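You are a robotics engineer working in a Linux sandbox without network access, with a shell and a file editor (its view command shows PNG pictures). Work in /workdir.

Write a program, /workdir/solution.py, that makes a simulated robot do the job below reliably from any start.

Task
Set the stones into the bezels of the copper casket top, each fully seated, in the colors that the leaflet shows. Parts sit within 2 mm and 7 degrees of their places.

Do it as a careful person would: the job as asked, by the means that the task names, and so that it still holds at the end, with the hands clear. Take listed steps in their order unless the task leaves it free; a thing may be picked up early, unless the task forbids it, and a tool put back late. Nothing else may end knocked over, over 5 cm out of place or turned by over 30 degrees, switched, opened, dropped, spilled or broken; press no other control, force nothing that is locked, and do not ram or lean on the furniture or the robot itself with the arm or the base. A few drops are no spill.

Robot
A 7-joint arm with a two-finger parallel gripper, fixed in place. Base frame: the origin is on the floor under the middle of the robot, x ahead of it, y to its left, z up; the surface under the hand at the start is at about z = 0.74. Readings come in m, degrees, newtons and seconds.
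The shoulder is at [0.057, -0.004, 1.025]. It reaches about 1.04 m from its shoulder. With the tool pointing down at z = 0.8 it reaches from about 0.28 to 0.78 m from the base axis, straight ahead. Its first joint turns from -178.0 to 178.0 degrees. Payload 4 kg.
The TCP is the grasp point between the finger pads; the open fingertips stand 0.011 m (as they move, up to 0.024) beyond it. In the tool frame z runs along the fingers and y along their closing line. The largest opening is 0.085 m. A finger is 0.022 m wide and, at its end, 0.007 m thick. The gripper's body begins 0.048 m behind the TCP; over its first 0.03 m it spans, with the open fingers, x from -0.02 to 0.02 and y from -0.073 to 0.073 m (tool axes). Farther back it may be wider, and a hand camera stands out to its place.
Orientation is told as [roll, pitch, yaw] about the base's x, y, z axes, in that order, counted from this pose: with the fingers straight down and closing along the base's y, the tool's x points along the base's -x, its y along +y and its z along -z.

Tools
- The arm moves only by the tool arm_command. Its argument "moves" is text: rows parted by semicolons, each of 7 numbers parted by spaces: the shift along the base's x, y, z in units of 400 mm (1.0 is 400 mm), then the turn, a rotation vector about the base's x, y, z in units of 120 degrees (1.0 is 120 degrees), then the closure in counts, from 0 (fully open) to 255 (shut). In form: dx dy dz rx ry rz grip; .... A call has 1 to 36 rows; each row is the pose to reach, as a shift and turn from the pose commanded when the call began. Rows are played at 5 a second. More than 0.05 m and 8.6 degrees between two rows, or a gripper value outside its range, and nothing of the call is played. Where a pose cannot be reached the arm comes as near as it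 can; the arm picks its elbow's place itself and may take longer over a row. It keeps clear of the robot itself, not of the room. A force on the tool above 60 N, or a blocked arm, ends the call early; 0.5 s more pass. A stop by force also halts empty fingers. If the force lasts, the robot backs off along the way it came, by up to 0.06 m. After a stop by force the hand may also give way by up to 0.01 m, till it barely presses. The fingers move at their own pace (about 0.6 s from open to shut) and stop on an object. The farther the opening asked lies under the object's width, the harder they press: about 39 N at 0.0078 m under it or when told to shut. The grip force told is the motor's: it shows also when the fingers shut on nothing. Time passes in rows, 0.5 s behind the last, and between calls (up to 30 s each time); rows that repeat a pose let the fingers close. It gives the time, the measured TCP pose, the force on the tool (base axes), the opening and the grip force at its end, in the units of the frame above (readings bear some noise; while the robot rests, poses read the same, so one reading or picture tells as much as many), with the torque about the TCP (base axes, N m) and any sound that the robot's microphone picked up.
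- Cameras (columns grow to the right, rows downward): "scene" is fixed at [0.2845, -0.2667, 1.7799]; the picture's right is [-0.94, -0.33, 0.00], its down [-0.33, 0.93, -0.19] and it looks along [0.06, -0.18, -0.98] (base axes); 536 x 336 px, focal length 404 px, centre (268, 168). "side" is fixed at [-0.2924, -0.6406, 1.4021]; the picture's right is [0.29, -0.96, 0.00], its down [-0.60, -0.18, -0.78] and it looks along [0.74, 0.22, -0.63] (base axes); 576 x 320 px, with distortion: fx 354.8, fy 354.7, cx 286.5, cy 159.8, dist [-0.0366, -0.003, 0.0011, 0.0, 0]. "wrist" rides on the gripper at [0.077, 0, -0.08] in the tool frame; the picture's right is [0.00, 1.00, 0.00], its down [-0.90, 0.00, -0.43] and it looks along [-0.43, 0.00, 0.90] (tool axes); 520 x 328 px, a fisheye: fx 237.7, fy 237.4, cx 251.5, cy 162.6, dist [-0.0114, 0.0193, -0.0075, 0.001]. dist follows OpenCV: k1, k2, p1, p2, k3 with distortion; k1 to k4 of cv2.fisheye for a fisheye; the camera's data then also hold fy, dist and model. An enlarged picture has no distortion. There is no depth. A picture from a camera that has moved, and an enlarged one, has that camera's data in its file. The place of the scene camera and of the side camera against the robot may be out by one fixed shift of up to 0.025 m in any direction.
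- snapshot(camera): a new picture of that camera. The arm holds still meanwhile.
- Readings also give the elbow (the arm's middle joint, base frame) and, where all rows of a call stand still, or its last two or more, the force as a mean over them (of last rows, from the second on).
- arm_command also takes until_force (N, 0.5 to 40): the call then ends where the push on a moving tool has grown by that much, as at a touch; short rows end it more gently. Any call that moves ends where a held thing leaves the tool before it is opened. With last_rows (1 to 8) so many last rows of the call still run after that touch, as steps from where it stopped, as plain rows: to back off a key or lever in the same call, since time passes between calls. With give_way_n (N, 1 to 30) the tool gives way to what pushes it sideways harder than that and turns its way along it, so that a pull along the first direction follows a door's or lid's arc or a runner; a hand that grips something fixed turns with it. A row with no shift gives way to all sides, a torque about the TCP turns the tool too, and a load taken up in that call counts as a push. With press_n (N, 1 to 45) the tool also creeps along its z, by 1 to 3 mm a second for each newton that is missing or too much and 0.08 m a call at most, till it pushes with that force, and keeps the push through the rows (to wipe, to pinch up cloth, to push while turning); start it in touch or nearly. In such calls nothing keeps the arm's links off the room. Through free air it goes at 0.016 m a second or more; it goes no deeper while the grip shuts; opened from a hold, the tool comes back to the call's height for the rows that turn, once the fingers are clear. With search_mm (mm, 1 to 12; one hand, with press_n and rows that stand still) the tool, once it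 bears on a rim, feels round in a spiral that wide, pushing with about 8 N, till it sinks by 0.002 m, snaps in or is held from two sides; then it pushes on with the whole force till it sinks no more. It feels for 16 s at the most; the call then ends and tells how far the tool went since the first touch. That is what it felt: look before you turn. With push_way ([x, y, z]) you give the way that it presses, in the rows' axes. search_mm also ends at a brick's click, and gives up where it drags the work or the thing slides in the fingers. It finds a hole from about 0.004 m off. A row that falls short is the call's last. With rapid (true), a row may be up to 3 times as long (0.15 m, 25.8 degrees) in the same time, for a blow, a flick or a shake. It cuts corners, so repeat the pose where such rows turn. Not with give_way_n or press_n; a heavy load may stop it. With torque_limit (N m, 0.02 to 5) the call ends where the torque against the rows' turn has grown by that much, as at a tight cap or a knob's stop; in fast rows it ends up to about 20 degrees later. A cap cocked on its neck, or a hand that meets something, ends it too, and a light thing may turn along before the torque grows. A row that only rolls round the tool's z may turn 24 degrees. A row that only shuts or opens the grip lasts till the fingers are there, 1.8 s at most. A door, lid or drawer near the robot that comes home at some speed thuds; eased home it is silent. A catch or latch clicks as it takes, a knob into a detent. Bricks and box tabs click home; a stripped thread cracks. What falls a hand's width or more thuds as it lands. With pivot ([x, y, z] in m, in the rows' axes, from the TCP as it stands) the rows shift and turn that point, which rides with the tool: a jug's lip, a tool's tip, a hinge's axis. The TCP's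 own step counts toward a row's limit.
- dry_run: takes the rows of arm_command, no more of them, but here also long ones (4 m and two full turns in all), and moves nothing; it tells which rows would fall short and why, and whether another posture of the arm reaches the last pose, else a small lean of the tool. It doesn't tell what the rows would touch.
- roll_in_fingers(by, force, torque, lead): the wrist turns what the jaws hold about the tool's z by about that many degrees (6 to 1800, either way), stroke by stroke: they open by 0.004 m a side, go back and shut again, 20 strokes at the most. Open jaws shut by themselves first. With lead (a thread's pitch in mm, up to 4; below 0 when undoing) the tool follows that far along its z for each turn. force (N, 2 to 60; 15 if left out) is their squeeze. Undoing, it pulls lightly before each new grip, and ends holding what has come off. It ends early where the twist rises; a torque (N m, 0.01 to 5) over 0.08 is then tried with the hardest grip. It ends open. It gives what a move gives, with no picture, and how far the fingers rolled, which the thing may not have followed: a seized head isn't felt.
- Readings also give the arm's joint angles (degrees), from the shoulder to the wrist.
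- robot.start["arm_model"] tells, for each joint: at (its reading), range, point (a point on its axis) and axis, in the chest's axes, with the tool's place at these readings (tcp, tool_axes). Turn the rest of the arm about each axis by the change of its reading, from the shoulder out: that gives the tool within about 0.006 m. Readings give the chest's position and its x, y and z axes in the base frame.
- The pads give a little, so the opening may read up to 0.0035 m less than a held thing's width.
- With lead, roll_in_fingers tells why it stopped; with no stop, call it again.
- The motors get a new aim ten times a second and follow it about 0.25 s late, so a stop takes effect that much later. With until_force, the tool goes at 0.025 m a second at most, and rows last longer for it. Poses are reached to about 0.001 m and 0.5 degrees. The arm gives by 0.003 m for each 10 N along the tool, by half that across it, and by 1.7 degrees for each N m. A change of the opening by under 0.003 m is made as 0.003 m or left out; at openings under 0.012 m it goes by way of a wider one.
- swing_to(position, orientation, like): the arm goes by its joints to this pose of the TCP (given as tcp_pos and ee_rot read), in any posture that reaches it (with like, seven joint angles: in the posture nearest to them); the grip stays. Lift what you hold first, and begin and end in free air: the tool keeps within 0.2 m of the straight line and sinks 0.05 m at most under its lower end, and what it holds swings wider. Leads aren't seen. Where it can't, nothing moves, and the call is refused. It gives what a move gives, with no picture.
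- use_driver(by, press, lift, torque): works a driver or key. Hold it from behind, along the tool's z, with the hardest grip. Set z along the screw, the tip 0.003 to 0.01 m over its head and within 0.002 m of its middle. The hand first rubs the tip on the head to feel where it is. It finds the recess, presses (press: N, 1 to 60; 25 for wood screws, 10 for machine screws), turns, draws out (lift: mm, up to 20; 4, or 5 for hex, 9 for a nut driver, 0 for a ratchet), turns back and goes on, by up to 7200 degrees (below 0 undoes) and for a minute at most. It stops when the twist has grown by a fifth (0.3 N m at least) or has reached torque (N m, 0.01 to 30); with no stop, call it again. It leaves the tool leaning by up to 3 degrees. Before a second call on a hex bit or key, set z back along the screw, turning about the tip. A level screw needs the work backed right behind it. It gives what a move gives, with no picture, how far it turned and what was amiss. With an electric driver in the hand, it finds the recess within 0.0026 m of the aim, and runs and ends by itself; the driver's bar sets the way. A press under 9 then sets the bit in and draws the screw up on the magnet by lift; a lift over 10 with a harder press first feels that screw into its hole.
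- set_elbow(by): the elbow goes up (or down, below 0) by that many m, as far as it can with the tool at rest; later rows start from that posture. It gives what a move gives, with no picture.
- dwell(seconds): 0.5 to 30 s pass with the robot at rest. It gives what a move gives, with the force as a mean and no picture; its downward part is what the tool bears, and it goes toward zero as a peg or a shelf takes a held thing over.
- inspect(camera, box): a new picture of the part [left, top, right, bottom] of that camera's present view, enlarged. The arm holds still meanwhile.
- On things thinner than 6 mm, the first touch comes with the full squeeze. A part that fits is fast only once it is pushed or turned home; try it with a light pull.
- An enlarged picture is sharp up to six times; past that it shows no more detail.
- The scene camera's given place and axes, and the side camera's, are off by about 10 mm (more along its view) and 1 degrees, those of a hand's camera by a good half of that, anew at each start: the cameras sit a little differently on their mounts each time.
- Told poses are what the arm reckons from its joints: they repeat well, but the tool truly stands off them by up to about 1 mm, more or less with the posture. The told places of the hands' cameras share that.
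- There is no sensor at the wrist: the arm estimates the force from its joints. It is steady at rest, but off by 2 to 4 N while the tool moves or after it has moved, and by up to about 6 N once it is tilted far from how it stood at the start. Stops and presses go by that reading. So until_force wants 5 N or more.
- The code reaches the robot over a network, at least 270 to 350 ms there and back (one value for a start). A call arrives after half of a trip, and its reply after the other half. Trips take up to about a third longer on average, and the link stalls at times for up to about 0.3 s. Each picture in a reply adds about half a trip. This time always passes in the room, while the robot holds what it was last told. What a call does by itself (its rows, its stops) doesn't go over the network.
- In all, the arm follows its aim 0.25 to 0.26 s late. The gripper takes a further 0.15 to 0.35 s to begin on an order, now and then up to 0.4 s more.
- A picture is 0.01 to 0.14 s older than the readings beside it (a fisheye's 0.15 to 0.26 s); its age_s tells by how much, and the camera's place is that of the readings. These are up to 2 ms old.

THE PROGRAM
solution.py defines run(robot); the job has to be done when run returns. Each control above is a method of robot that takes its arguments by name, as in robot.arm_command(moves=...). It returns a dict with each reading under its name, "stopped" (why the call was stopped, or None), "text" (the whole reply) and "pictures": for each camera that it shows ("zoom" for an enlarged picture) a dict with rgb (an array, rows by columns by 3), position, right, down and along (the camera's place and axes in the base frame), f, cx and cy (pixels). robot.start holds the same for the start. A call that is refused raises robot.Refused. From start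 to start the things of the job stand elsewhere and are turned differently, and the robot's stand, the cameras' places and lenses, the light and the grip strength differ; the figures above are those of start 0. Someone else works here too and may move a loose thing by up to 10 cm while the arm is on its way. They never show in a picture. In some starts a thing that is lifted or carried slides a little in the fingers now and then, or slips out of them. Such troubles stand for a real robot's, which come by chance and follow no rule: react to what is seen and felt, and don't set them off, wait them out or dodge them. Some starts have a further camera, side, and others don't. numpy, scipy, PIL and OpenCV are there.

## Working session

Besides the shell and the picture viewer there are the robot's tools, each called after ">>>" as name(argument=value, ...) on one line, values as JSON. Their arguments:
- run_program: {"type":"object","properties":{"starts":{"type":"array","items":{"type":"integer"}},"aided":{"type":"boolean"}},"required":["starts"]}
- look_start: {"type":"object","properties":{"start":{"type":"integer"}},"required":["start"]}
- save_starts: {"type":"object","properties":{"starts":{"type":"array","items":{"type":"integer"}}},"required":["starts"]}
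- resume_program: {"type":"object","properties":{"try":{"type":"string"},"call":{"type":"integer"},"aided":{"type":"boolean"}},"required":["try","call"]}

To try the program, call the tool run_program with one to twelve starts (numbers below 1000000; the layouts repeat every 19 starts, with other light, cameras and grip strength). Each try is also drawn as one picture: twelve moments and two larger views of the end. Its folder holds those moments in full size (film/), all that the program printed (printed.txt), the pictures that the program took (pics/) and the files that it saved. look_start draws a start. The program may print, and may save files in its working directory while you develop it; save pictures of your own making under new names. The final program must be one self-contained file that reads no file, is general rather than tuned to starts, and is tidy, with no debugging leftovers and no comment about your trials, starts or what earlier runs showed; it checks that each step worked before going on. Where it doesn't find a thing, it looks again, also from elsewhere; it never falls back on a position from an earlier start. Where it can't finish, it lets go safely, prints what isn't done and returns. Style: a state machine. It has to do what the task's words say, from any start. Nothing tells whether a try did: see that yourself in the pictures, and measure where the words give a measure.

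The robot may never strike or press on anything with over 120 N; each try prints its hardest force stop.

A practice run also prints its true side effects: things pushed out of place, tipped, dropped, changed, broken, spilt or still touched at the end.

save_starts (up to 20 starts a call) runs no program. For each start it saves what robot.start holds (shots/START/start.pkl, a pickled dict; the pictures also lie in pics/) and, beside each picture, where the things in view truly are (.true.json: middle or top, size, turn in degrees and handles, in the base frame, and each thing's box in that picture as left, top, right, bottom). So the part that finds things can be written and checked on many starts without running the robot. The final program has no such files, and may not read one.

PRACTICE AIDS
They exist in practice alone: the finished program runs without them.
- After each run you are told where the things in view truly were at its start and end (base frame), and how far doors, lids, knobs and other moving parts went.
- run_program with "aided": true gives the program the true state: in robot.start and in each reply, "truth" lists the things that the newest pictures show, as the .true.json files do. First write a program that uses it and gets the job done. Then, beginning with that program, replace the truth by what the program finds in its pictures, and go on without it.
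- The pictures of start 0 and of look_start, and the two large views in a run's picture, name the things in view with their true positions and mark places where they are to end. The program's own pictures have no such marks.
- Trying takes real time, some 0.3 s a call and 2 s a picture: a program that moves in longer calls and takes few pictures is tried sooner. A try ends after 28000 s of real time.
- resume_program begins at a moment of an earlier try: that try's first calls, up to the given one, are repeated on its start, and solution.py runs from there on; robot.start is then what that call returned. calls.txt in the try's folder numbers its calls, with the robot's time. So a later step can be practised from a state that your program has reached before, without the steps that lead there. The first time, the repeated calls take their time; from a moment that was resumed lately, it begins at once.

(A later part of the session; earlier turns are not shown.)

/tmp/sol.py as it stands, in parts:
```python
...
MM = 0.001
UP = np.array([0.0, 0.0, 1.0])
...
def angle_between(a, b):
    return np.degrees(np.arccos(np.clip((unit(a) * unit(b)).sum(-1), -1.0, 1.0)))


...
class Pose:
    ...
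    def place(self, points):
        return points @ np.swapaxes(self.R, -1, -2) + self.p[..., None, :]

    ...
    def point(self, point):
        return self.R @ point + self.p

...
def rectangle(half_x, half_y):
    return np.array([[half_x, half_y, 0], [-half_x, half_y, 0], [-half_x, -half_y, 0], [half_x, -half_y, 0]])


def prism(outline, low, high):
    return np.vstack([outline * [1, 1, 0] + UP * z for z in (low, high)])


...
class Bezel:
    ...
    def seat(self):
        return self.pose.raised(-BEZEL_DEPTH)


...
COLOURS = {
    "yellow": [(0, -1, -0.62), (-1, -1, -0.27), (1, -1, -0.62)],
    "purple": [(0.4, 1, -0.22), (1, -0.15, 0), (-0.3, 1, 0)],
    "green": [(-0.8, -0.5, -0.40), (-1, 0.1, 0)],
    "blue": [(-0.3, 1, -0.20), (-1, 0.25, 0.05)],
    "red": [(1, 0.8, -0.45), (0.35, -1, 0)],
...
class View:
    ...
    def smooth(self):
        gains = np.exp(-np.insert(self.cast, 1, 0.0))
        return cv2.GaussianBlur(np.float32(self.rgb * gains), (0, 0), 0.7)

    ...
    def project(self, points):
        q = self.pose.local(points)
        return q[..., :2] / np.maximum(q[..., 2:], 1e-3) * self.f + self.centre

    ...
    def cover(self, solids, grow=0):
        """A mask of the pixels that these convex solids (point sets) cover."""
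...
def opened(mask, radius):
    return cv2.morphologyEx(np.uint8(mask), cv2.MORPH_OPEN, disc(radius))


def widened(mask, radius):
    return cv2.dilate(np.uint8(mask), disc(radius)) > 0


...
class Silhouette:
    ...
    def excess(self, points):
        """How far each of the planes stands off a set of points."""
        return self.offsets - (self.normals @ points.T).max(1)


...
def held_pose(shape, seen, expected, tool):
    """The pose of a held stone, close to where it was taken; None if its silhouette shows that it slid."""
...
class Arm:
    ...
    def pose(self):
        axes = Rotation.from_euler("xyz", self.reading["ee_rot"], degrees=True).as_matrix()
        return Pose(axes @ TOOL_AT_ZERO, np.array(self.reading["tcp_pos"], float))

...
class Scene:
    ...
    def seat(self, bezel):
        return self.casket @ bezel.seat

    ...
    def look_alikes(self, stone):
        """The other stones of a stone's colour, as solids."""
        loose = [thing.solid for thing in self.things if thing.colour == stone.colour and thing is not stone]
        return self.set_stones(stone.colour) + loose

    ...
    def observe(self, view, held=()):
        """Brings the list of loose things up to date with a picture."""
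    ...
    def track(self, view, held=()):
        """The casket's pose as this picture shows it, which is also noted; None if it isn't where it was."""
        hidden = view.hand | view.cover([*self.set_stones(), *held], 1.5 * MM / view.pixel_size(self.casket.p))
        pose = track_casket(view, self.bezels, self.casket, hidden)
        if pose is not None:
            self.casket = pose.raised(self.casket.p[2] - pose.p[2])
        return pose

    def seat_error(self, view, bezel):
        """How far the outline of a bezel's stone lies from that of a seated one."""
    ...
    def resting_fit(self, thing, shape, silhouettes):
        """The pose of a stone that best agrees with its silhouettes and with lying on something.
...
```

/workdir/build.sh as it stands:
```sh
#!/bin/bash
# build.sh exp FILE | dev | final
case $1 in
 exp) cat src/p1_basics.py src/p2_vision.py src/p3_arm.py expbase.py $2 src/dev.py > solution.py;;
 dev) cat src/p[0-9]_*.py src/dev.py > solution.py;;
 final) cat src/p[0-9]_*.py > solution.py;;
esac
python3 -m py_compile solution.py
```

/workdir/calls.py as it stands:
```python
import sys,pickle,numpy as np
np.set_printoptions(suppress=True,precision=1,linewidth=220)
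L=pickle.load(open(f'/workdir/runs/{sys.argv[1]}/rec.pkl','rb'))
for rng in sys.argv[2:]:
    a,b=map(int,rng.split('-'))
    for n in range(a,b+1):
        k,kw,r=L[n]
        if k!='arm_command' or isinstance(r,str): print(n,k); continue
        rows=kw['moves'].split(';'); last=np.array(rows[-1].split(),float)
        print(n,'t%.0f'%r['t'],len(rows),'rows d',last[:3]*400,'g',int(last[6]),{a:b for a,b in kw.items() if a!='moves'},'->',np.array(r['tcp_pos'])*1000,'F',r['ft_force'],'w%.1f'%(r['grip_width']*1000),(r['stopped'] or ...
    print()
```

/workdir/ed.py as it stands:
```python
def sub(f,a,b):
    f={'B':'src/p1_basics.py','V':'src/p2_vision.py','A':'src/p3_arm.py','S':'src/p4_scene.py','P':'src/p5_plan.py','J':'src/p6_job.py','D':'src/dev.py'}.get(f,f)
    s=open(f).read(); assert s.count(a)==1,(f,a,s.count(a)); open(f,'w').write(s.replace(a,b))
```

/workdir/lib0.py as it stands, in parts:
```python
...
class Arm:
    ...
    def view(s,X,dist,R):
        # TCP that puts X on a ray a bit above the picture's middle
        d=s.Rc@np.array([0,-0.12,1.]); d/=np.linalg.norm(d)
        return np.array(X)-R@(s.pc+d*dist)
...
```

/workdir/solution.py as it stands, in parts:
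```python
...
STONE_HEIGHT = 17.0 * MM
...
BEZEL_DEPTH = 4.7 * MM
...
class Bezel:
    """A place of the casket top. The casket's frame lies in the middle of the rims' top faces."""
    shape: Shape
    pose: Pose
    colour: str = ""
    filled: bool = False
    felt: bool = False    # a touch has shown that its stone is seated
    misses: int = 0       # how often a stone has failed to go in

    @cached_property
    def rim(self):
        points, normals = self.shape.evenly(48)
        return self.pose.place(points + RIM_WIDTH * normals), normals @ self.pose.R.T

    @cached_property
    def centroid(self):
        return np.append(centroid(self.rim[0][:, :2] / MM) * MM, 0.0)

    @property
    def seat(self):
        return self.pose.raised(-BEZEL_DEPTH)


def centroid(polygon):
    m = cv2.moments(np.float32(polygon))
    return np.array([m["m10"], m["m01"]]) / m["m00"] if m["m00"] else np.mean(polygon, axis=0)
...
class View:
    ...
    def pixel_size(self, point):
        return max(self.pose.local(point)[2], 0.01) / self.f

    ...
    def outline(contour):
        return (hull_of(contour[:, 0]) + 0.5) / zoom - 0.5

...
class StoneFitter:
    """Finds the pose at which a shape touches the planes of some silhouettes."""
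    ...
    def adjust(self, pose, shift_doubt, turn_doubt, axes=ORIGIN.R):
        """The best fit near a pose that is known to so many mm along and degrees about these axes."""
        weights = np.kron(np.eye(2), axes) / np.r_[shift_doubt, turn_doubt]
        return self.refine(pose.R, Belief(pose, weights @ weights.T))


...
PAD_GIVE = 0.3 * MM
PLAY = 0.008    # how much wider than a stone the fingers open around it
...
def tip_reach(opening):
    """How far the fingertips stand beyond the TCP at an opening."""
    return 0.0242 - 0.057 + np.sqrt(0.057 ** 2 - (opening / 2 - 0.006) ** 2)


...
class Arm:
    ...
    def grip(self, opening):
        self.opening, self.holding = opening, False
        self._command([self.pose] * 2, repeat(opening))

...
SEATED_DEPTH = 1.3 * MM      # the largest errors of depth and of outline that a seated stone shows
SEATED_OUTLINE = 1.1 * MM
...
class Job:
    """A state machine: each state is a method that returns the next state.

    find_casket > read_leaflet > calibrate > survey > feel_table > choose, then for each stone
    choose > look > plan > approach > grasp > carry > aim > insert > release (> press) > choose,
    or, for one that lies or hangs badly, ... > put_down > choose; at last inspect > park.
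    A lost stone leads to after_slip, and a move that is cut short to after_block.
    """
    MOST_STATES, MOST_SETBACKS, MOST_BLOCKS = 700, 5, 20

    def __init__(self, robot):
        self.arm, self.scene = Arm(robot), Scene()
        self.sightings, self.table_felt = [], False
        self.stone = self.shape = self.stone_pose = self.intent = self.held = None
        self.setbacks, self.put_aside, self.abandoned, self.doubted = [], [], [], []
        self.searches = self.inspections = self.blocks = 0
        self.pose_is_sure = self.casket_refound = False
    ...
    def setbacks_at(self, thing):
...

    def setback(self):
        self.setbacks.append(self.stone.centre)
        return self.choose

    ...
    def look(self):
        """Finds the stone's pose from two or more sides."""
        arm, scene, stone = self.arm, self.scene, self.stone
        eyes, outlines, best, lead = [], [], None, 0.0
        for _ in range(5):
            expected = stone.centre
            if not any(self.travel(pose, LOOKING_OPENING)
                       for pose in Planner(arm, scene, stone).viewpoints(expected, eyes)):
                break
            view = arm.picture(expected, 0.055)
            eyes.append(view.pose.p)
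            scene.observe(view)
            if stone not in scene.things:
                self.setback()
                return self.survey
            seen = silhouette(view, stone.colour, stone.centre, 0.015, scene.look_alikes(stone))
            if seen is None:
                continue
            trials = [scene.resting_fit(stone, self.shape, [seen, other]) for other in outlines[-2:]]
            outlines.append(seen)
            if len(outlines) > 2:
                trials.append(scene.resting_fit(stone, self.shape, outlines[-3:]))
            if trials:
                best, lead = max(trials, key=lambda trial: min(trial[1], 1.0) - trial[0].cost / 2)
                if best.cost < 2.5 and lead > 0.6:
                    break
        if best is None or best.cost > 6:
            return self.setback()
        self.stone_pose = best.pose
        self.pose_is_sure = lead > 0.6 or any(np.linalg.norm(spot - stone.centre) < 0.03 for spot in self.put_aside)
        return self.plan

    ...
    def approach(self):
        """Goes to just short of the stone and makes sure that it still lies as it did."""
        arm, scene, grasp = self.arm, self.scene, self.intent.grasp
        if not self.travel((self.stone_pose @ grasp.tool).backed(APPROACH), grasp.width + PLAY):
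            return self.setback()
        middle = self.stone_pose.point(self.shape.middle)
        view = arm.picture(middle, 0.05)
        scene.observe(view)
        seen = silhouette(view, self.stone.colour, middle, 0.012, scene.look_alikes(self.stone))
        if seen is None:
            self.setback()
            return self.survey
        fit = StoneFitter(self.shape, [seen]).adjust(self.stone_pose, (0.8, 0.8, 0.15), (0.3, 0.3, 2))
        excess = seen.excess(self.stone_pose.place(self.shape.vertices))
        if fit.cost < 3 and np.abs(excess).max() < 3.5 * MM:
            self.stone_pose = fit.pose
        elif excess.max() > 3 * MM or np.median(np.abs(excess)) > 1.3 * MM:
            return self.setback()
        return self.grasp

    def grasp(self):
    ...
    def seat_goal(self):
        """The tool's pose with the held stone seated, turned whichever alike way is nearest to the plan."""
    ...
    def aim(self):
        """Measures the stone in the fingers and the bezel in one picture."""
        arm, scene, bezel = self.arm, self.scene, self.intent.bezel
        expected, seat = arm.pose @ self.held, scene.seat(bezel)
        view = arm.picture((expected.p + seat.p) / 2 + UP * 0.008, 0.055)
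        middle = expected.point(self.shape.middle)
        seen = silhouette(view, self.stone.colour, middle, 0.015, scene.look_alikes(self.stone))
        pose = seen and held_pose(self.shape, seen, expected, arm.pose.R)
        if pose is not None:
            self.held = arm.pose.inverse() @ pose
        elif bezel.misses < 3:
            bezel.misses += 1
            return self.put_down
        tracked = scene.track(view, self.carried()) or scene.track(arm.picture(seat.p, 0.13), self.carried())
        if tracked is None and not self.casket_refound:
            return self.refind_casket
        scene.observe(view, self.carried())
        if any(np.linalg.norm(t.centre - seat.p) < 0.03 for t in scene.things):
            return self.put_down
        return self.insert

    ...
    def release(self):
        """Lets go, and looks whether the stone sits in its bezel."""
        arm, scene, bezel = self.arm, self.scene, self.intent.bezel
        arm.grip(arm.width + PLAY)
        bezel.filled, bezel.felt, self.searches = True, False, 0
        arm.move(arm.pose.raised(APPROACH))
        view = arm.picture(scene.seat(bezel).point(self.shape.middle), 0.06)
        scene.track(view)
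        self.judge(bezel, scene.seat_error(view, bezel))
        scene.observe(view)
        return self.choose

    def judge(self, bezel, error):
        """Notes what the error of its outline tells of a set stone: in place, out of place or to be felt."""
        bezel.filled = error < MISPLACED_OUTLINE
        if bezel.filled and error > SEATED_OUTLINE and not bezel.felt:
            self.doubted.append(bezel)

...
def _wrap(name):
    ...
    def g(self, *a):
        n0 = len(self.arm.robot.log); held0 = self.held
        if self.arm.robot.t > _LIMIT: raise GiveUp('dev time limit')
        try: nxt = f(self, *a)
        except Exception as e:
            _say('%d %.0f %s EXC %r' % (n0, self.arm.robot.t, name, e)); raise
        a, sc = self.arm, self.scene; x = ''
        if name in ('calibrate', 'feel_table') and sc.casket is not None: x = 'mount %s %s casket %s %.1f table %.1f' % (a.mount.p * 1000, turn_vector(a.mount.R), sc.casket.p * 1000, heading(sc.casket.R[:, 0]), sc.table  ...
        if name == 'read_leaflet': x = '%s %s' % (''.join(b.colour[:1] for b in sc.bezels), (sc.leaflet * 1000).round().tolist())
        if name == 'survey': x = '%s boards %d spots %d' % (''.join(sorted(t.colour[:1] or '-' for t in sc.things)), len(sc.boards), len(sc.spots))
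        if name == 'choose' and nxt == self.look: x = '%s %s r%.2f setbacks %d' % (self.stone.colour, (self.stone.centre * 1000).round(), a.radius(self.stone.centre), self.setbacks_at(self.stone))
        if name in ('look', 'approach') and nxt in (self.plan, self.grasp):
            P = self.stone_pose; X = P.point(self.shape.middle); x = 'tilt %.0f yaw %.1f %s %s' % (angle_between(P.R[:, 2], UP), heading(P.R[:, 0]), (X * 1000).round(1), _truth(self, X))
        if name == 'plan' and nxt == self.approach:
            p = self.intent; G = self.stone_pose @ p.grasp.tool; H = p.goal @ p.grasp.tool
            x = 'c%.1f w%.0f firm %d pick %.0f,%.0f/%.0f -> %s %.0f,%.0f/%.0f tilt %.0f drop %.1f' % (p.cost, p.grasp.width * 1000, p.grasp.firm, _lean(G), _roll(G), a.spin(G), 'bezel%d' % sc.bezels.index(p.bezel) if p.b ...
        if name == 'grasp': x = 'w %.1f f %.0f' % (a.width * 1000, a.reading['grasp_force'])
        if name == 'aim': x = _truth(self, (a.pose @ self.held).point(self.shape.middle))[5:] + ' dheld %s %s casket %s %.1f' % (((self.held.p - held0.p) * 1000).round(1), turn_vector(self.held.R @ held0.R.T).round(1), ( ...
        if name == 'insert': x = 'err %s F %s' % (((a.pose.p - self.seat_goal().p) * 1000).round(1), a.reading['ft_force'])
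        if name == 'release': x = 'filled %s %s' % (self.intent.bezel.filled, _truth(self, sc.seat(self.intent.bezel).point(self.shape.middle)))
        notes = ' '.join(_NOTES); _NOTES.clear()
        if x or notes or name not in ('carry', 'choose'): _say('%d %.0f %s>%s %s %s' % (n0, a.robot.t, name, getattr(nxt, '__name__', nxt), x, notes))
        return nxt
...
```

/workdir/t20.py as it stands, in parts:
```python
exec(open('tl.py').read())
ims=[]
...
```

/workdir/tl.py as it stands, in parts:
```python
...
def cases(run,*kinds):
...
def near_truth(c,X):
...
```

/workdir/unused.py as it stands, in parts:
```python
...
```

```bash
cd /workdir; cat > /tmp/e1.py <<'EOF'
from ed import sub
sub('V','''    hidden = widened(view.hand | view.cover(alike), 0.8 * MM / pixel)
    score = view.score(COLOURS[colour])
    solid = opened((score > 0) & ~hidden, 0.6 * MM / pixel)
''','''    score, brightness = view.score(COLOURS[colour]), view.smooth.max(2)
    around = (score > 0) & view.cover([near + prism(rectangle(0.02, 0.02), -0.01, 0.01)])
    if not around.any():
        return None
    murk = opened((score > 0) & (brightness < MURK * np.percentile(brightness[around], 75)), 0.5 * MM / pixel) > 0
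    hidden = widened(view.hand | view.cover(alike) | (murk if HIDE else False), 0.8 * MM / pixel)
    if not HIDE:
        score = np.where(widened(murk, 1), -1, score)
    solid = opened((score > 0) & ~hidden, 0.6 * MM / pixel)
''')
sub('V','''def silhouette(view''','''MURK, HIDE = 0.0, True
def silhouette(view''')
EOF
cp /tmp/e1.py e1.py; python3 e1.py; rm e1.py
cat > t22.py <<'EOF'
exec(open('tl.py').read())
import itertools
VAR=[(0.0,True),(0.2,True),(0.2,False),(0.27,True),(0.27,False)]
def sil(v,j,var):
    global MURK,HIDE
    MURK,HIDE=var; return silhouette(v,j.stone.colour,j.stone.centre,0.015,j.scene.look_alikes(j.stone))
def same(a,b):
    if a is None or b is None: return a is b
    return a.normals.shape==b.normals.shape and np.abs(a.normals-b.normals).max()<1e-3
def fit(j,sils):
    outl=[];best=None;lead=0
    for s in sils:
        if s is None: continue
        tr=[j.scene.resting_fit(j.stone,j.shape,[s,o]) for o in outl[-2:]]; outl.append(s)
        if len(outl)>2: tr.append(j.scene.resting_fit(j.stone,j.shape,outl[-3:]))
        if tr:
            best,lead=max(tr,key=lambda t:min(t[1],1)-t[0].cost/2)
            if best.cost<2.5 and lead>0.6: break
    return best,lead,len(outl)
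tot=0
for run in sys.argv[1:]:
    seqs=[];prev=None
    for c,j,v in cases(run):
        if c['kind']=='look':
            j.scene.observe(v)
            if prev!='look' or len(seqs[-1])>=5 or np.linalg.norm(seqs[-1][-1][1].stone.centre-j.stone.centre)>0.02: seqs.append([])
            seqs[-1].append((dict(n=c['n'],truth=c['truth']),j,[sil(v,j,var) for var in VAR]))
        prev=c['kind']
    for q in seqs:
        tot+=1
        if len(q)<2 or all(same(S[0],s) for _,_,S in q for s in S[1:]): continue
        c,j,_=q[-1]; T=near_truth(c,j.stone.centre); out=[]
        for k in range(len(VAR)):
            if k and all(same(S[0],S[k]) for _,_,S in q): out.append('='); continue
            b,lead,n=fit(j,[S[k] for _,_,S in q])
            out.append('none' if b is None else 'd%.1f t%.0f c%.1f l%.1f n%d'%(1000*np.linalg.norm(b.pose.point(j.shape.middle)-T['centre']-[0,0,.0005]),angle_between(b.pose.R[:,2],UP),b.cost,lead,n))
        print(run[4:],c['n'],j.stone.colour[:3],'T%d'%T['tilt'],' | '.join(out),flush=True)
print('sequences',tot)
EOF
export OMP_NUM_THREADS=1 OPENBLAS_NUM_THREADS=1; R=($(ls cases | grep "^01[89]" | sed 's/.pkl//')); (timeout 560 python3 t22.py ${R[@]:0:12} > /tmp/o1 2>&1 &  timeout 560 python3 t22.py ${R[@]:12} > /tmp/o2 2>&1; wait); cat /tmp/o1 /tmp/o2 | cut -c1-190 | head -90; wc -l /tmp/o1 /tmp/o2
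```

```text
start24 195 gre T28 d4.0 t147 c1.2 l0.9 n3 | = | = | d2.4 t30 c1.2 l0.6 n2 | =
start24 262 gre T134 d1.8 t136 c0.7 l1.5 n2 | = | = | d1.3 t138 c0.9 l0.3 n2 | =
start25 257 blu T0 d1.3 t0 c0.4 l0.7 n3 | = | = | d1.5 t0 c0.4 l0.9 n3 | d1.5 t0 c0.5 l0.9 n3
start26 229 gre T0 d1.3 t0 c0.6 l1.9 n2 | d1.3 t0 c0.7 l2.0 n2 | = | d1.3 t0 c0.8 l2.0 n2 | =
start26 246 gre T0 d1.7 t0 c0.8 l0.8 n2 | = | = | d1.7 t0 c1.0 l0.9 n2 | =
start27 157 gre T0 d0.6 t0 c0.6 l0.6 n3 | = | = | d1.0 t0 c1.0 l1.0 n3 | =
start27 291 blu T180 d1.2 t180 c0.4 l1.4 n3 | = | = | d1.3 t179 c0.4 l1.4 n3 | =
start28 103 pur T21 d0.5 t18 c1.0 l0.6 n4 | = | = | d0.4 t20 c1.3 l0.6 n4 | d0.4 t20 c1.4 l0.6 n4
start29 118 pur T180 d2.1 t160 c1.5 l0.8 n3 | = | = | d0.8 t172 c1.0 l0.8 n3 | d1.2 t170 c1.6 l0.5 n3
start29 226 gre T0 d0.4 t0 c0.8 l0.8 n2 | = | = | d0.4 t0 c0.8 l0.8 n2 | =
start29 281 gre T0 d0.2 t0 c0.6 l1.3 n3 | = | = | d0.4 t0 c0.5 l0.8 n2 | =
start39 202 gre T0 d0.3 t0 c0.5 l1.0 n2 | = | = | d0.4 t0 c0.7 l0.7 n2 | =
start76 108 pur T0 d0.7 t0 c0.5 l1.9 n2 | = | = | d0.7 t0 c0.6 l1.9 n2 | d0.7 t0 c0.4 l1.9 n2
sequences 217
start50 312 blu T90 d1.7 t89 c2.5 l0.6 n3 | d1.1 t87 c0.6 l0.7 n2 | d1.1 t87 c0.6 l0.7 n2 | d1.1 t87 c0.6 l0.7 n2 | d1.1 t87 c0.6 l0.7 n2
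start51 149 pur T0 d1.5 t0 c0.4 l1.7 n2 | = | = | d1.6 t0 c0.4 l1.7 n2 | d1.5 t0 c0.4 l1.7 n2
start51 365 blu T180 d0.7 t176 c0.8 l1.1 n3 | d0.7 t176 c0.9 l0.8 n3 | d0.7 t176 c0.9 l0.8 n3 | d0.7 t176 c1.0 l0.6 n3 | d0.7 t176 c1.1 l0.7 n3
start54 58 pur T0 d1.3 t0 c0.4 l1.5 n2 | = | = | d1.4 t0 c0.5 l1.6 n2 | d1.4 t0 c0.6 l1.5 n2
start55 99 pur T180 d0.8 t179 c0.9 l2.2 n5 | d0.8 t179 c1.0 l0.1 n5 | d0.8 t179 c0.9 l2.1 n5 | d1.5 t174 c1.9 l0.8 n3 | d1.5 t174 c1.7 l0.7 n2
start55 282 gre T0 d0.9 t0 c0.5 l1.1 n2 | = | = | d0.9 t0 c0.5 l1.1 n2 | =
start55 342 gre T0 d1.1 t0 c0.6 l0.9 n3 | = | = | d1.0 t0 c0.7 l0.9 n2 | =
start55 396 gre T90 d0.9 t87 c0.9 l0.7 n3 | = | = | d0.9 t87 c0.9 l0.7 n3 | =
start55 413 gre T0 d0.9 t0 c0.4 l1.3 n2 | = | = | d0.9 t0 c0.6 l1.3 n2 | =
start56 78 pur T90 d5.0 t86 c3.1 l1.4 n5 | d1.6 t92 c1.1 l0.7 n2 | d1.6 t92 c1.1 l0.7 n2 | d1.6 t92 c1.1 l0.7 n2 | d1.6 t92 c1.1 l0.7 n2
start59 75 pur T0 d0.7 t0 c0.6 l1.7 n2 | = | = | d0.8 t0 c0.6 l1.5 n2 | d0.7 t0 c0.6 l1.7 n2
start59 312 gre T90 d0.9 t92 c0.4 l0.8 n2 | = | = | d1.0 t91 c0.4 l1.0 n2 | =
start69 317 blu T90 d5.0 t116 c2.9 l0.0 n5 | d1.9 t88 c0.5 l1.4 n3 | d2.0 t86 c0.7 l0.7 n2 | d1.9 t88 c0.5 l1.4 n3 | d2.0 t86 c0.7 l0.7 n2
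start69 395 blu T90 d4.9 t116 c3.1 l0.0 n5 | d2.1 t89 c0.4 l1.5 n3 | d2.2 t89 c0.5 l1.6 n3 | d2.1 t89 c0.4 l1.7 n3 | d2.2 t89 c0.5 l1.6 n3
start69 410 blu T90 d4.8 t116 c3.0 l0.0 n5 | d2.4 t89 c0.4 l1.5 n3 | d2.0 t89 c0.4 l1.6 n3 | d2.4 t89 c0.4 l1.5 n3 | d2.0 t89 c0.4 l1.6 n3
start69 426 blu T90 d4.4 t115 c3.0 l0.1 n5 | d1.2 t88 c0.8 l1.0 n3 | d2.7 t89 c0.4 l1.7 n3 | d1.2 t88 c0.8 l1.0 n3 | d2.4 t89 c0.4 l1.7 n3
start69 442 blu T90 d4.9 t115 c3.0 l0.0 n5 | d2.0 t89 c0.4 l1.6 n3 | d2.4 t89 c0.5 l1.6 n3 | d2.0 t89 c0.4 l1.6 n3 | d1.1 t86 c0.8 l0.6 n2
start70 280 blu T180 d0.9 t176 c0.6 l0.6 n2 | = | = | d0.8 t176 c0.8 l0.5 n2 | d0.8 t176 c1.0 l0.5 n2
start71 221 gre T0 d0.7 t0 c0.6 l1.3 n2 | = | = | d0.7 t0 c0.6 l1.3 n2 | =
start95 111 pur T0 d0.5 t0 c0.4 l1.7 n2 | = | = | d0.5 t0 c0.5 l1.7 n2 | d0.5 t0 c0.3 l1.7 n2
sequences 249
  14 /tmp/o1
  21 /tmp/o2
  35 total
```

```bash
cd /workdir; cat > t23.py <<'EOF'
exec(open('tl.py').read())
HIDE=True; tot={}
def both(f):
    global MURK
    MURK=0.0; a=f(); MURK=0.27; return a,f()
for run in sys.argv[1:]:
    for c,j,v in cases(run,'aim','release','inspect','approach'):
        a,sc,sh=j.arm,j.scene,j.shape; k=c['kind']; tot[k]=tot.get(k,0)+1
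        if k=='aim':
            ex=a.pose@j.held
            def f():
                s=silhouette(v,j.stone.colour,ex.point(sh.middle),0.015,sc.look_alikes(j.stone)); return s and held_pose(sh,s,ex,a.pose.R)
            p,q=both(f)
            if (p is None)!=(q is None): print(run,c['n'],k,'NONE',p is None,q is None)
            elif p is not None and np.linalg.norm(p.p-q.p)>0.0003:
                T=near_truth(c,p.p)['centre']; print(run,c['n'],k,j.stone.colour,[(a.pose.R.T@(x.point(sh.middle)-T)*1000).round(1) for x in (p,q)])
        elif k=='approach':
            P=j.stone_pose
            def f():
                s=silhouette(v,j.stone.colour,P.point(sh.middle),0.012,sc.look_alikes(j.stone))
                return (-1,0) if s is None else (round(np.abs(s.excess(P.place(sh.vertices))).max()*1000,1),len(s.normals))
            p,q=both(f)
            if abs(p[0]-q[0])>0.8: print(run,c['n'],k,j.stone.colour,p,q)
        else:
            sc.track(v)
            B=[sc.bezels[c['bezel']]] if k=='release' else [b for b in sc.bezels if b.filled and np.linalg.norm(v.project(sc.seat(b).p)-v.centre)<200]
            for b in B:
                p,q=both(lambda:sc.seat_error(v,b)*1000)
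                if abs(p-q)>0.2 and max(p,q)>0.9: print(run,c['n'],k,b.colour,'%.2f %.2f'%(p,q))
print(tot)
EOF
export OMP_NUM_THREADS=1 OPENBLAS_NUM_THREADS=1; R=($(ls cases | grep "^01[89]" | sed 's/.pkl//')); (timeout 560 python3 t23.py ${R[@]:0:12} > /tmp/o1 2>&1 &  timeout 560 python3 t23.py ${R[@]:12} > /tmp/o2 2>&1; wait); cat /tmp/o1 /tmp/o2 | cut -c1-150 | head -90
```

```text
018_start22 125 approach purple (np.float64(2.5), 60) (np.float64(3.8), 49)
018_start23 247 aim NONE False True
018_start24 453 inspect red 0.92 1.18
018_start25 189 aim green [array([-1.8,  0.6, -0.2]), array([-1.6,  0.3, -0.3])]
018_start25 245 aim red [array([-0.9,  0. , -1.8]), array([-0.6, -0.3, -1.8])]
018_start26 220 aim green [array([-0.7, -0.9,  0.2]), array([-0.7, -0.5,  0.2])]
018_start26 232 approach green (np.float64(0.8), 60) (np.float64(2.9), 52)
018_start26 336 inspect green 0.55 1.43
018_start27 279 aim NONE False True
018_start27 346 aim NONE True False
018_start27 441 inspect blue 0.61 2.09
018_start28 261 aim NONE False True
018_start29 140 approach purple (np.float64(2.2), 60) (np.float64(3.6), 55)
018_start29 372 inspect green 1.28 1.69
018_start30 186 aim green [array([-0.5,  0.7, -1. ]), array([-0.5,  0.4, -1. ])]
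018_start30 300 inspect red 0.73 0.95
018_start34 300 inspect green 2.98 3.23
018_start34 300 inspect green 1.62 2.26
018_start39 303 aim NONE True False
018_start76 247 aim NONE False True
{'approach': 215, 'aim': 175, 'release': 168, 'inspect': 49}
019_start52 398 inspect green 0.85 1.15
019_start54 342 aim NONE False True
019_start54 371 aim NONE False True
019_start55 102 approach purple (np.float64(0.5), 60) (np.float64(2.2), 58)
019_start55 512 inspect green 0.57 1.13
019_start55 516 inspect green 2.14 2.51
019_start55 518 inspect blue 0.56 1.00
019_start56 248 aim NONE False True
019_start56 317 aim red [array([ 0.1,  1. , -0.5]), array([ 0.4,  0.1, -0.5])]
019_start59 225 aim NONE False True
019_start59 424 aim red [array([ 0.2, -1.5, -0.6]), array([ 0.1, -1.1, -0.6])]
019_start59 437 inspect yellow inf 0.26
019_start59 437 inspect blue 0.73 1.33
019_start69 237 approach green (np.float64(0.5), 60) (np.float64(2.1), 55)
019_start69 267 release green 0.87 1.39
019_start69 545 inspect purple 1.15 1.53
019_start69 545 inspect red 0.93 1.14
019_start70 284 approach blue (np.float64(0.9), 60) (np.float64(4.5), 49)
019_start71 229 aim NONE False True
019_start71 247 aim NONE False True
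019_start71 419 aim red [array([-1. , -0.6, -0.5]), array([-1.2, -0.2, -0.6])]
019_start95 392 inspect green 1.31 1.91
{'approach': 245, 'aim': 173, 'release': 168, 'inspect': 55}
```

```bash
cd /workdir; grep -B3 -A3 "^343 606" runs/019_start54/log.txt | sed 's/  */ /g' | cut -c1-200; python3 calls.py 019_start54 341-347 | cut -c1-230; grep -B3 -A3 "^337 568" runs/019_start71/log.txt | sed 's/  */ /g' | cut -c1-200; python3 calls.py 019_start71 335-341 | cut -c1-230; python3 t20.py 019_start54:342,345 019_start71:336,339
```

```text
336 586 approach>grasp tilt 0 yaw 31.1 [ 658.8 -183.7 757.2] T[blu d[-1.2 -0.7 0.2] yaw -149 tilt 0] adj0.82
338 591 grasp>carry w 18.1 f 23 
342 598 aim>insert d[1. 1.1 0.1] yaw 42 tilt 0] dheld [-0.1 0. 0. ] [ 0. -0. -0.1] casket [ 374.4 -393.1] 131.8 out-0.02 adj0.64 adj0.08
343 606 insert>put_down err [-0.2 0.1 17.5] F [0.3, -0.3, -1.0] se2.37
347 620 put_down>choose 
354 620 choose>look blue [ 100. -387. 748.] r0.39 setbacks 0 
354 634 look>plan tilt 0 yaw 0.2 [ 99.3 -387.2 748.4] T[blu d[0.3 0.8 0.4] yaw 0 tilt 0] fit(0.19,0.33) fit(0.29,0.56) fit(0.39,0.49) fit(0.32,0.53) fit(0.63,0.24) fit(0.63,0.24) fit(0.59,0.30) fit(0.
341 t598 31 rows d [-269.5 -326.6   37.2] g 255 {} -> [ 389.6 -510.2  816.4] F [-0.5, 0.9, -1.4] w18.1  J [-42.8, 54.8, 31.0, 68.1, -28.0, 64.2, -63.1]
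342 inspect
343 t600 2 rows d [  0.6  -0.4 -12. ] g 255 {} -> [ 390.2 -510.1  804.4] F [0.2, -0.6, -1.0] w18.1 
344 t603 15 rows d [ -0.   -0.5 -18.7] g 255 {'until_force': 10.0} -> [ 390.9 -510.3  794.9] F [-0.1, 2.7, 0.0] w18.1 stopped in row 13: the force on the tool changed by as much  J [-43.0, 56.6, 30.5, 68.4, -28.8, 62.4, -63.2]
345 inspect
346 t606 4 rows d [ 0.  0. 14.] g 255 {} -> [ 390.  -510.5  809.2] F [0.3, -0.3, -1.0] w18.1 
347 t609 14 rows d [-290.4  123.5  -12.5] g 255 {} -> [ 100.2 -387.5  796.3] F [1.5, 0.2, -0.7] w18.1  J [-57.0, 37.7, 38.9, 117.3, -38.1, 38.3, -58.9]

330 550 approach>grasp tilt 0 yaw 0.9 [685.1 39.1 748.7] T[red d[-0.9 0.1 0.7] yaw -89 tilt 0] adj0.83
332 555 grasp>carry w 17.9 f 44 
336 561 aim>insert d[ 0.7 -0.2 2.1] yaw -135 tilt 0] dheld [ 0.8 -1. 0. ] [-0. -0. 0.2] casket [ 443. -350.4] -135.2 out0.53 adj1.26 adj1.15
337 568 insert>put_down err [-0. 0.1 16. ] F [1.7, -0.1, 0.4] se0.81
341 582 put_down>choose 
348 582 choose>look red [ 203. -311. 749.] r0.34 setbacks 0 
348 589 look>plan tilt 0 yaw 0.3 [ 202.6 -311. 748.9] T[red d[-0.4 1. 0.9] yaw -90 tilt 0] fit(1.27,0.37) fit(1.57,0.87) fit(1.07,0.96) fit(1.07,1.09)
335 t561 23 rows d [-359.2 -413.2   46.3] g 255 {} -> [ 325.9 -373.8  817.3] F [1.7, -0.5, 2.1] w17.9  J [-51.3, 36.6, 5.1, 102.1, -4.6, 41.7, 13.6]
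336 inspect
337 t562 3 rows d [  0.1   0.6 -12.4] g 255 {} -> [ 325.9 -373.9  804.7] F [1.8, -1.2, 2.3] w17.9 
338 t566 15 rows d [  0.1   0.7 -18.5] g 255 {'until_force': 10.0} -> [ 326.4 -373.3  794.1] F [3.0, -0.8, 1.9] w17.9 stopped in row 14: the force on the tool changed by as much  J [-51.4, 38.9, 4.8, 103.4, -5.0, 37.6, 13.9]
339 inspect
340 t568 4 rows d [ 0.  0. 14.] g 255 {} -> [ 326.  -373.1  808.2] F [1.7, -0.1, 0.4] w17.9 
341 t572 13 rows d [-123.    61.2  -11. ] g 255 {} -> [ 203.8 -312.1  796.3] F [1.6, 0.8, 0.5] w17.9  J [-70.3, 30.3, -6.5, 124.2, 7.4, 26.4, 58.0]

019_start54 342 aim excess -0.4..0.0
019_start54 345 insert excess -0.4..1.0
019_start71 336 aim excess -2.6..0.7
019_start71 339 insert excess -2.0..0.4
```

View /workdir/v/a.png

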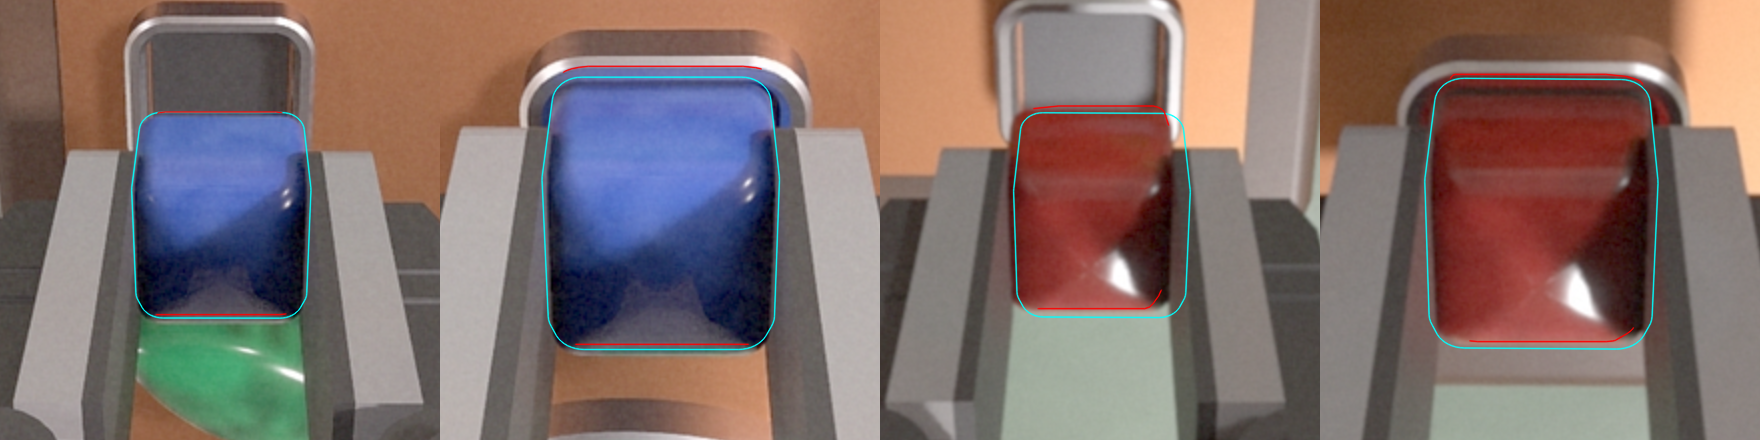

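```bash
cd /workdir; cat > e1.py <<'EOF'
from ed import sub
sub('V','''MURK, HIDE = 0.0, True
def silhouette(view, colour, near, within, alike=()):
    """The silhouette of the stone of that colour that shows nearest to a point; or None.
    It leaves out the edges at solids of the same colour, and at the fingers, which mirror the stone."""
    pixel = view.pixel_size(near)
    score, brightness = view.score(COLOURS[colour]), view.smooth.max(2)
    around = (score > 0) & view.cover([near + prism(rectangle(0.02, 0.02), -0.01, 0.01)])
    if not around.any():
        return None
    murk = opened((score > 0) & (brightness < MURK * np.percentile(brightness[around], 75)), 0.5 * MM / pixel) > 0
    hidden = widened(view.hand | view.cover(alike) | (murk if HIDE else False), 0.8 * MM / pixel)
    if not HIDE:
        score = np.where(widened(murk, 1), -1, score)
''','''def tinted_shadow(view, colour, near):
    """The pixels that have a stone's colour but are so dark that they may be shadow, lit only by the stone."""
    coloured, brightness = view.score(COLOURS[colour]) > 0, view.smooth.max(2)
    around = coloured & view.cover([near + prism(rectangle(0.02, 0.02), -0.01, 0.01)])
    lit = np.percentile(brightness[around], 75) if around.any() else 0.0
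    return opened(coloured & (brightness < 0.27 * lit), 0.5 * MM / view.pixel_size(near)) > 0


def silhouette(view, colour, near, within, alike=(), shy_of_shadow=False):
    """The silhouette of the stone of that colour that shows nearest to a point; or None.
    It leaves out the edges at solids of the same colour, and at the fingers, which mirror the stone."""
    pixel = view.pixel_size(near)
    shadow = shy_of_shadow and tinted_shadow(view, colour, near)
    hidden = widened(view.hand | view.cover(alike) | shadow, 0.8 * MM / pixel)
    score = view.score(COLOURS[colour])
''')
sub('J','''            seen = silhouette(view, stone.colour, stone.centre, 0.015, scene.look_alikes(stone))
            if seen is None:
                continue
''','''            seen = silhouette(view, stone.colour, stone.centre, 0.015, scene.look_alikes(stone), shy_of_shadow)
            if seen is None:
                continue
''')
sub('J','''        eyes, outlines, best, lead = [], [], None, 0.0
''','''        eyes, outlines, best, lead = [], [], None, 0.0
        shy_of_shadow = self.setbacks_at(stone) % 2 == 0
''')
sub('J','''        if best is None or best.cost > 6:
            return self.setback()
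''','''        if best is None or (best.cost > 6 and not self.insistent):
            return self.setback()
''')
sub('J','''        seen = silhouette(view, self.stone.colour, middle, 0.012, scene.look_alikes(self.stone))
        if seen is None:
            self.setback()
            return self.survey
        fit = StoneFitter(self.shape, [seen]).adjust(self.stone_pose, (0.8, 0.8, 0.15), (0.3, 0.3, 2))
        excess = seen.excess(self.stone_pose.place(self.shape.vertices))
        if fit.cost < 3 and np.abs(excess).max() < 3.5 * MM:
            self.stone_pose = fit.pose
        elif excess.max() > 3 * MM or np.median(np.abs(excess)) > 1.3 * MM:
            return self.setback()
        return self.grasp
''','''        solid, alike = self.stone_pose.place(self.shape.vertices), scene.look_alikes(self.stone)
        outlines = filter(None, (silhouette(view, self.stone.colour, middle, 0.012, alike, shy) for shy in (False, True)))
        seen = min(outlines, key=lambda outline: np.abs(outline.excess(solid)).max(), default=None)
        if seen is None:
            self.setback()
            return self.survey
        fit = StoneFitter(self.shape, [seen]).adjust(self.stone_pose, (0.8, 0.8, 0.15), (0.3, 0.3, 2))
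        excess = seen.excess(solid)
        if fit.cost < 3 and np.abs(excess).max() < 3.5 * MM:
            self.stone_pose = fit.pose
        elif (excess.max() > 3 * MM or np.median(np.abs(excess)) > 1.3 * MM) and not self.insistent:
            return self.setback()
        return self.grasp
''')
sub('J','''        outlines = filter(None, (silhouette(view, self.stone.colour, middle, 0.012, alike, shy) for shy in (False, True)))
        seen = min(outlines, key=''','''        outlines = [silhouette(view, self.stone.colour, middle, 0.012, alike, shy) for shy in (False, True)]
        seen = min(filter(None, outlines), key=''')
sub('J','''    def setback(self):
''','''    @property
    def insistent(self):
        """Whether the stone has resisted so often that a gentle grasp is tried even on a poor fit."""
        return self.setbacks_at(self.stone) >= 3

    def setback(self):
''')
sub('J','''MOST_STATES, MOST_SETBACKS, MOST_BLOCKS = 700, 5, 20''','''MOST_STATES, MOST_SETBACKS, MOST_BLOCKS = 700, 7, 20''')
sub('J','''        self.pose_is_sure = lead > 0.6 or any(np.linalg.norm(spot - stone.centre) < 0.03 for spot in self.put_aside)
''','''        laid_here = any(np.linalg.norm(spot - stone.centre) < 0.03 for spot in self.put_aside)
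        self.pose_is_sure = laid_here or (lead > 0.6 and best.cost < 6)
''')
sub('J','''        arm, scene, bezel = self.arm, self.scene, self.intent.bezel
        arm.grip(arm.width + PLAY)
''','''        arm, scene, bezel = self.arm, self.scene, self.intent.bezel
        stood_high = arm.pose.p[2] - self.seat_goal().p[2] > 0.7 * SEATED_DEPTH
        arm.grip(arm.width + PLAY)
''')
sub('J','''        self.judge(bezel, scene.seat_error(view, bezel))
        scene.observe(view)
''','''        self.judge(bezel, scene.seat_error(view, bezel), stood_high)
        scene.observe(view)
''')
sub('J','''    def judge(self, bezel, error):
''','''    def judge(self, bezel, error, suspect=False):
''')
sub('J','''        if bezel.filled and error > SEATED_OUTLINE and not bezel.felt:''','''        if bezel.filled and (suspect or error > SEATED_OUTLINE) and not bezel.felt:''')
sub('D','''        if name == 'release': x''','''        if name == 'press': x = 'z %.1f %s' % (a.pose.p[2] * 1000 - 30 - (sc.casket.p[2] - BEZEL_DEPTH + STONE_HEIGHT + tip_reach(0) - PAD_GIVE) * 1000, sum(b.filled for b in sc.bezels))
        if name == 'release': x''')
EOF
python3 e1.py; rm e1.py; ./build.sh final; awk 'length>120' solution.py; python3 unused.py; ./build.sh dev; grep -h "press>" runs/01[5689]*/log.txt | awk '{print $3}' | sort | uniq -c
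```

```text
['__matmul__']
[]
2002
[]
      5 press>choose
```

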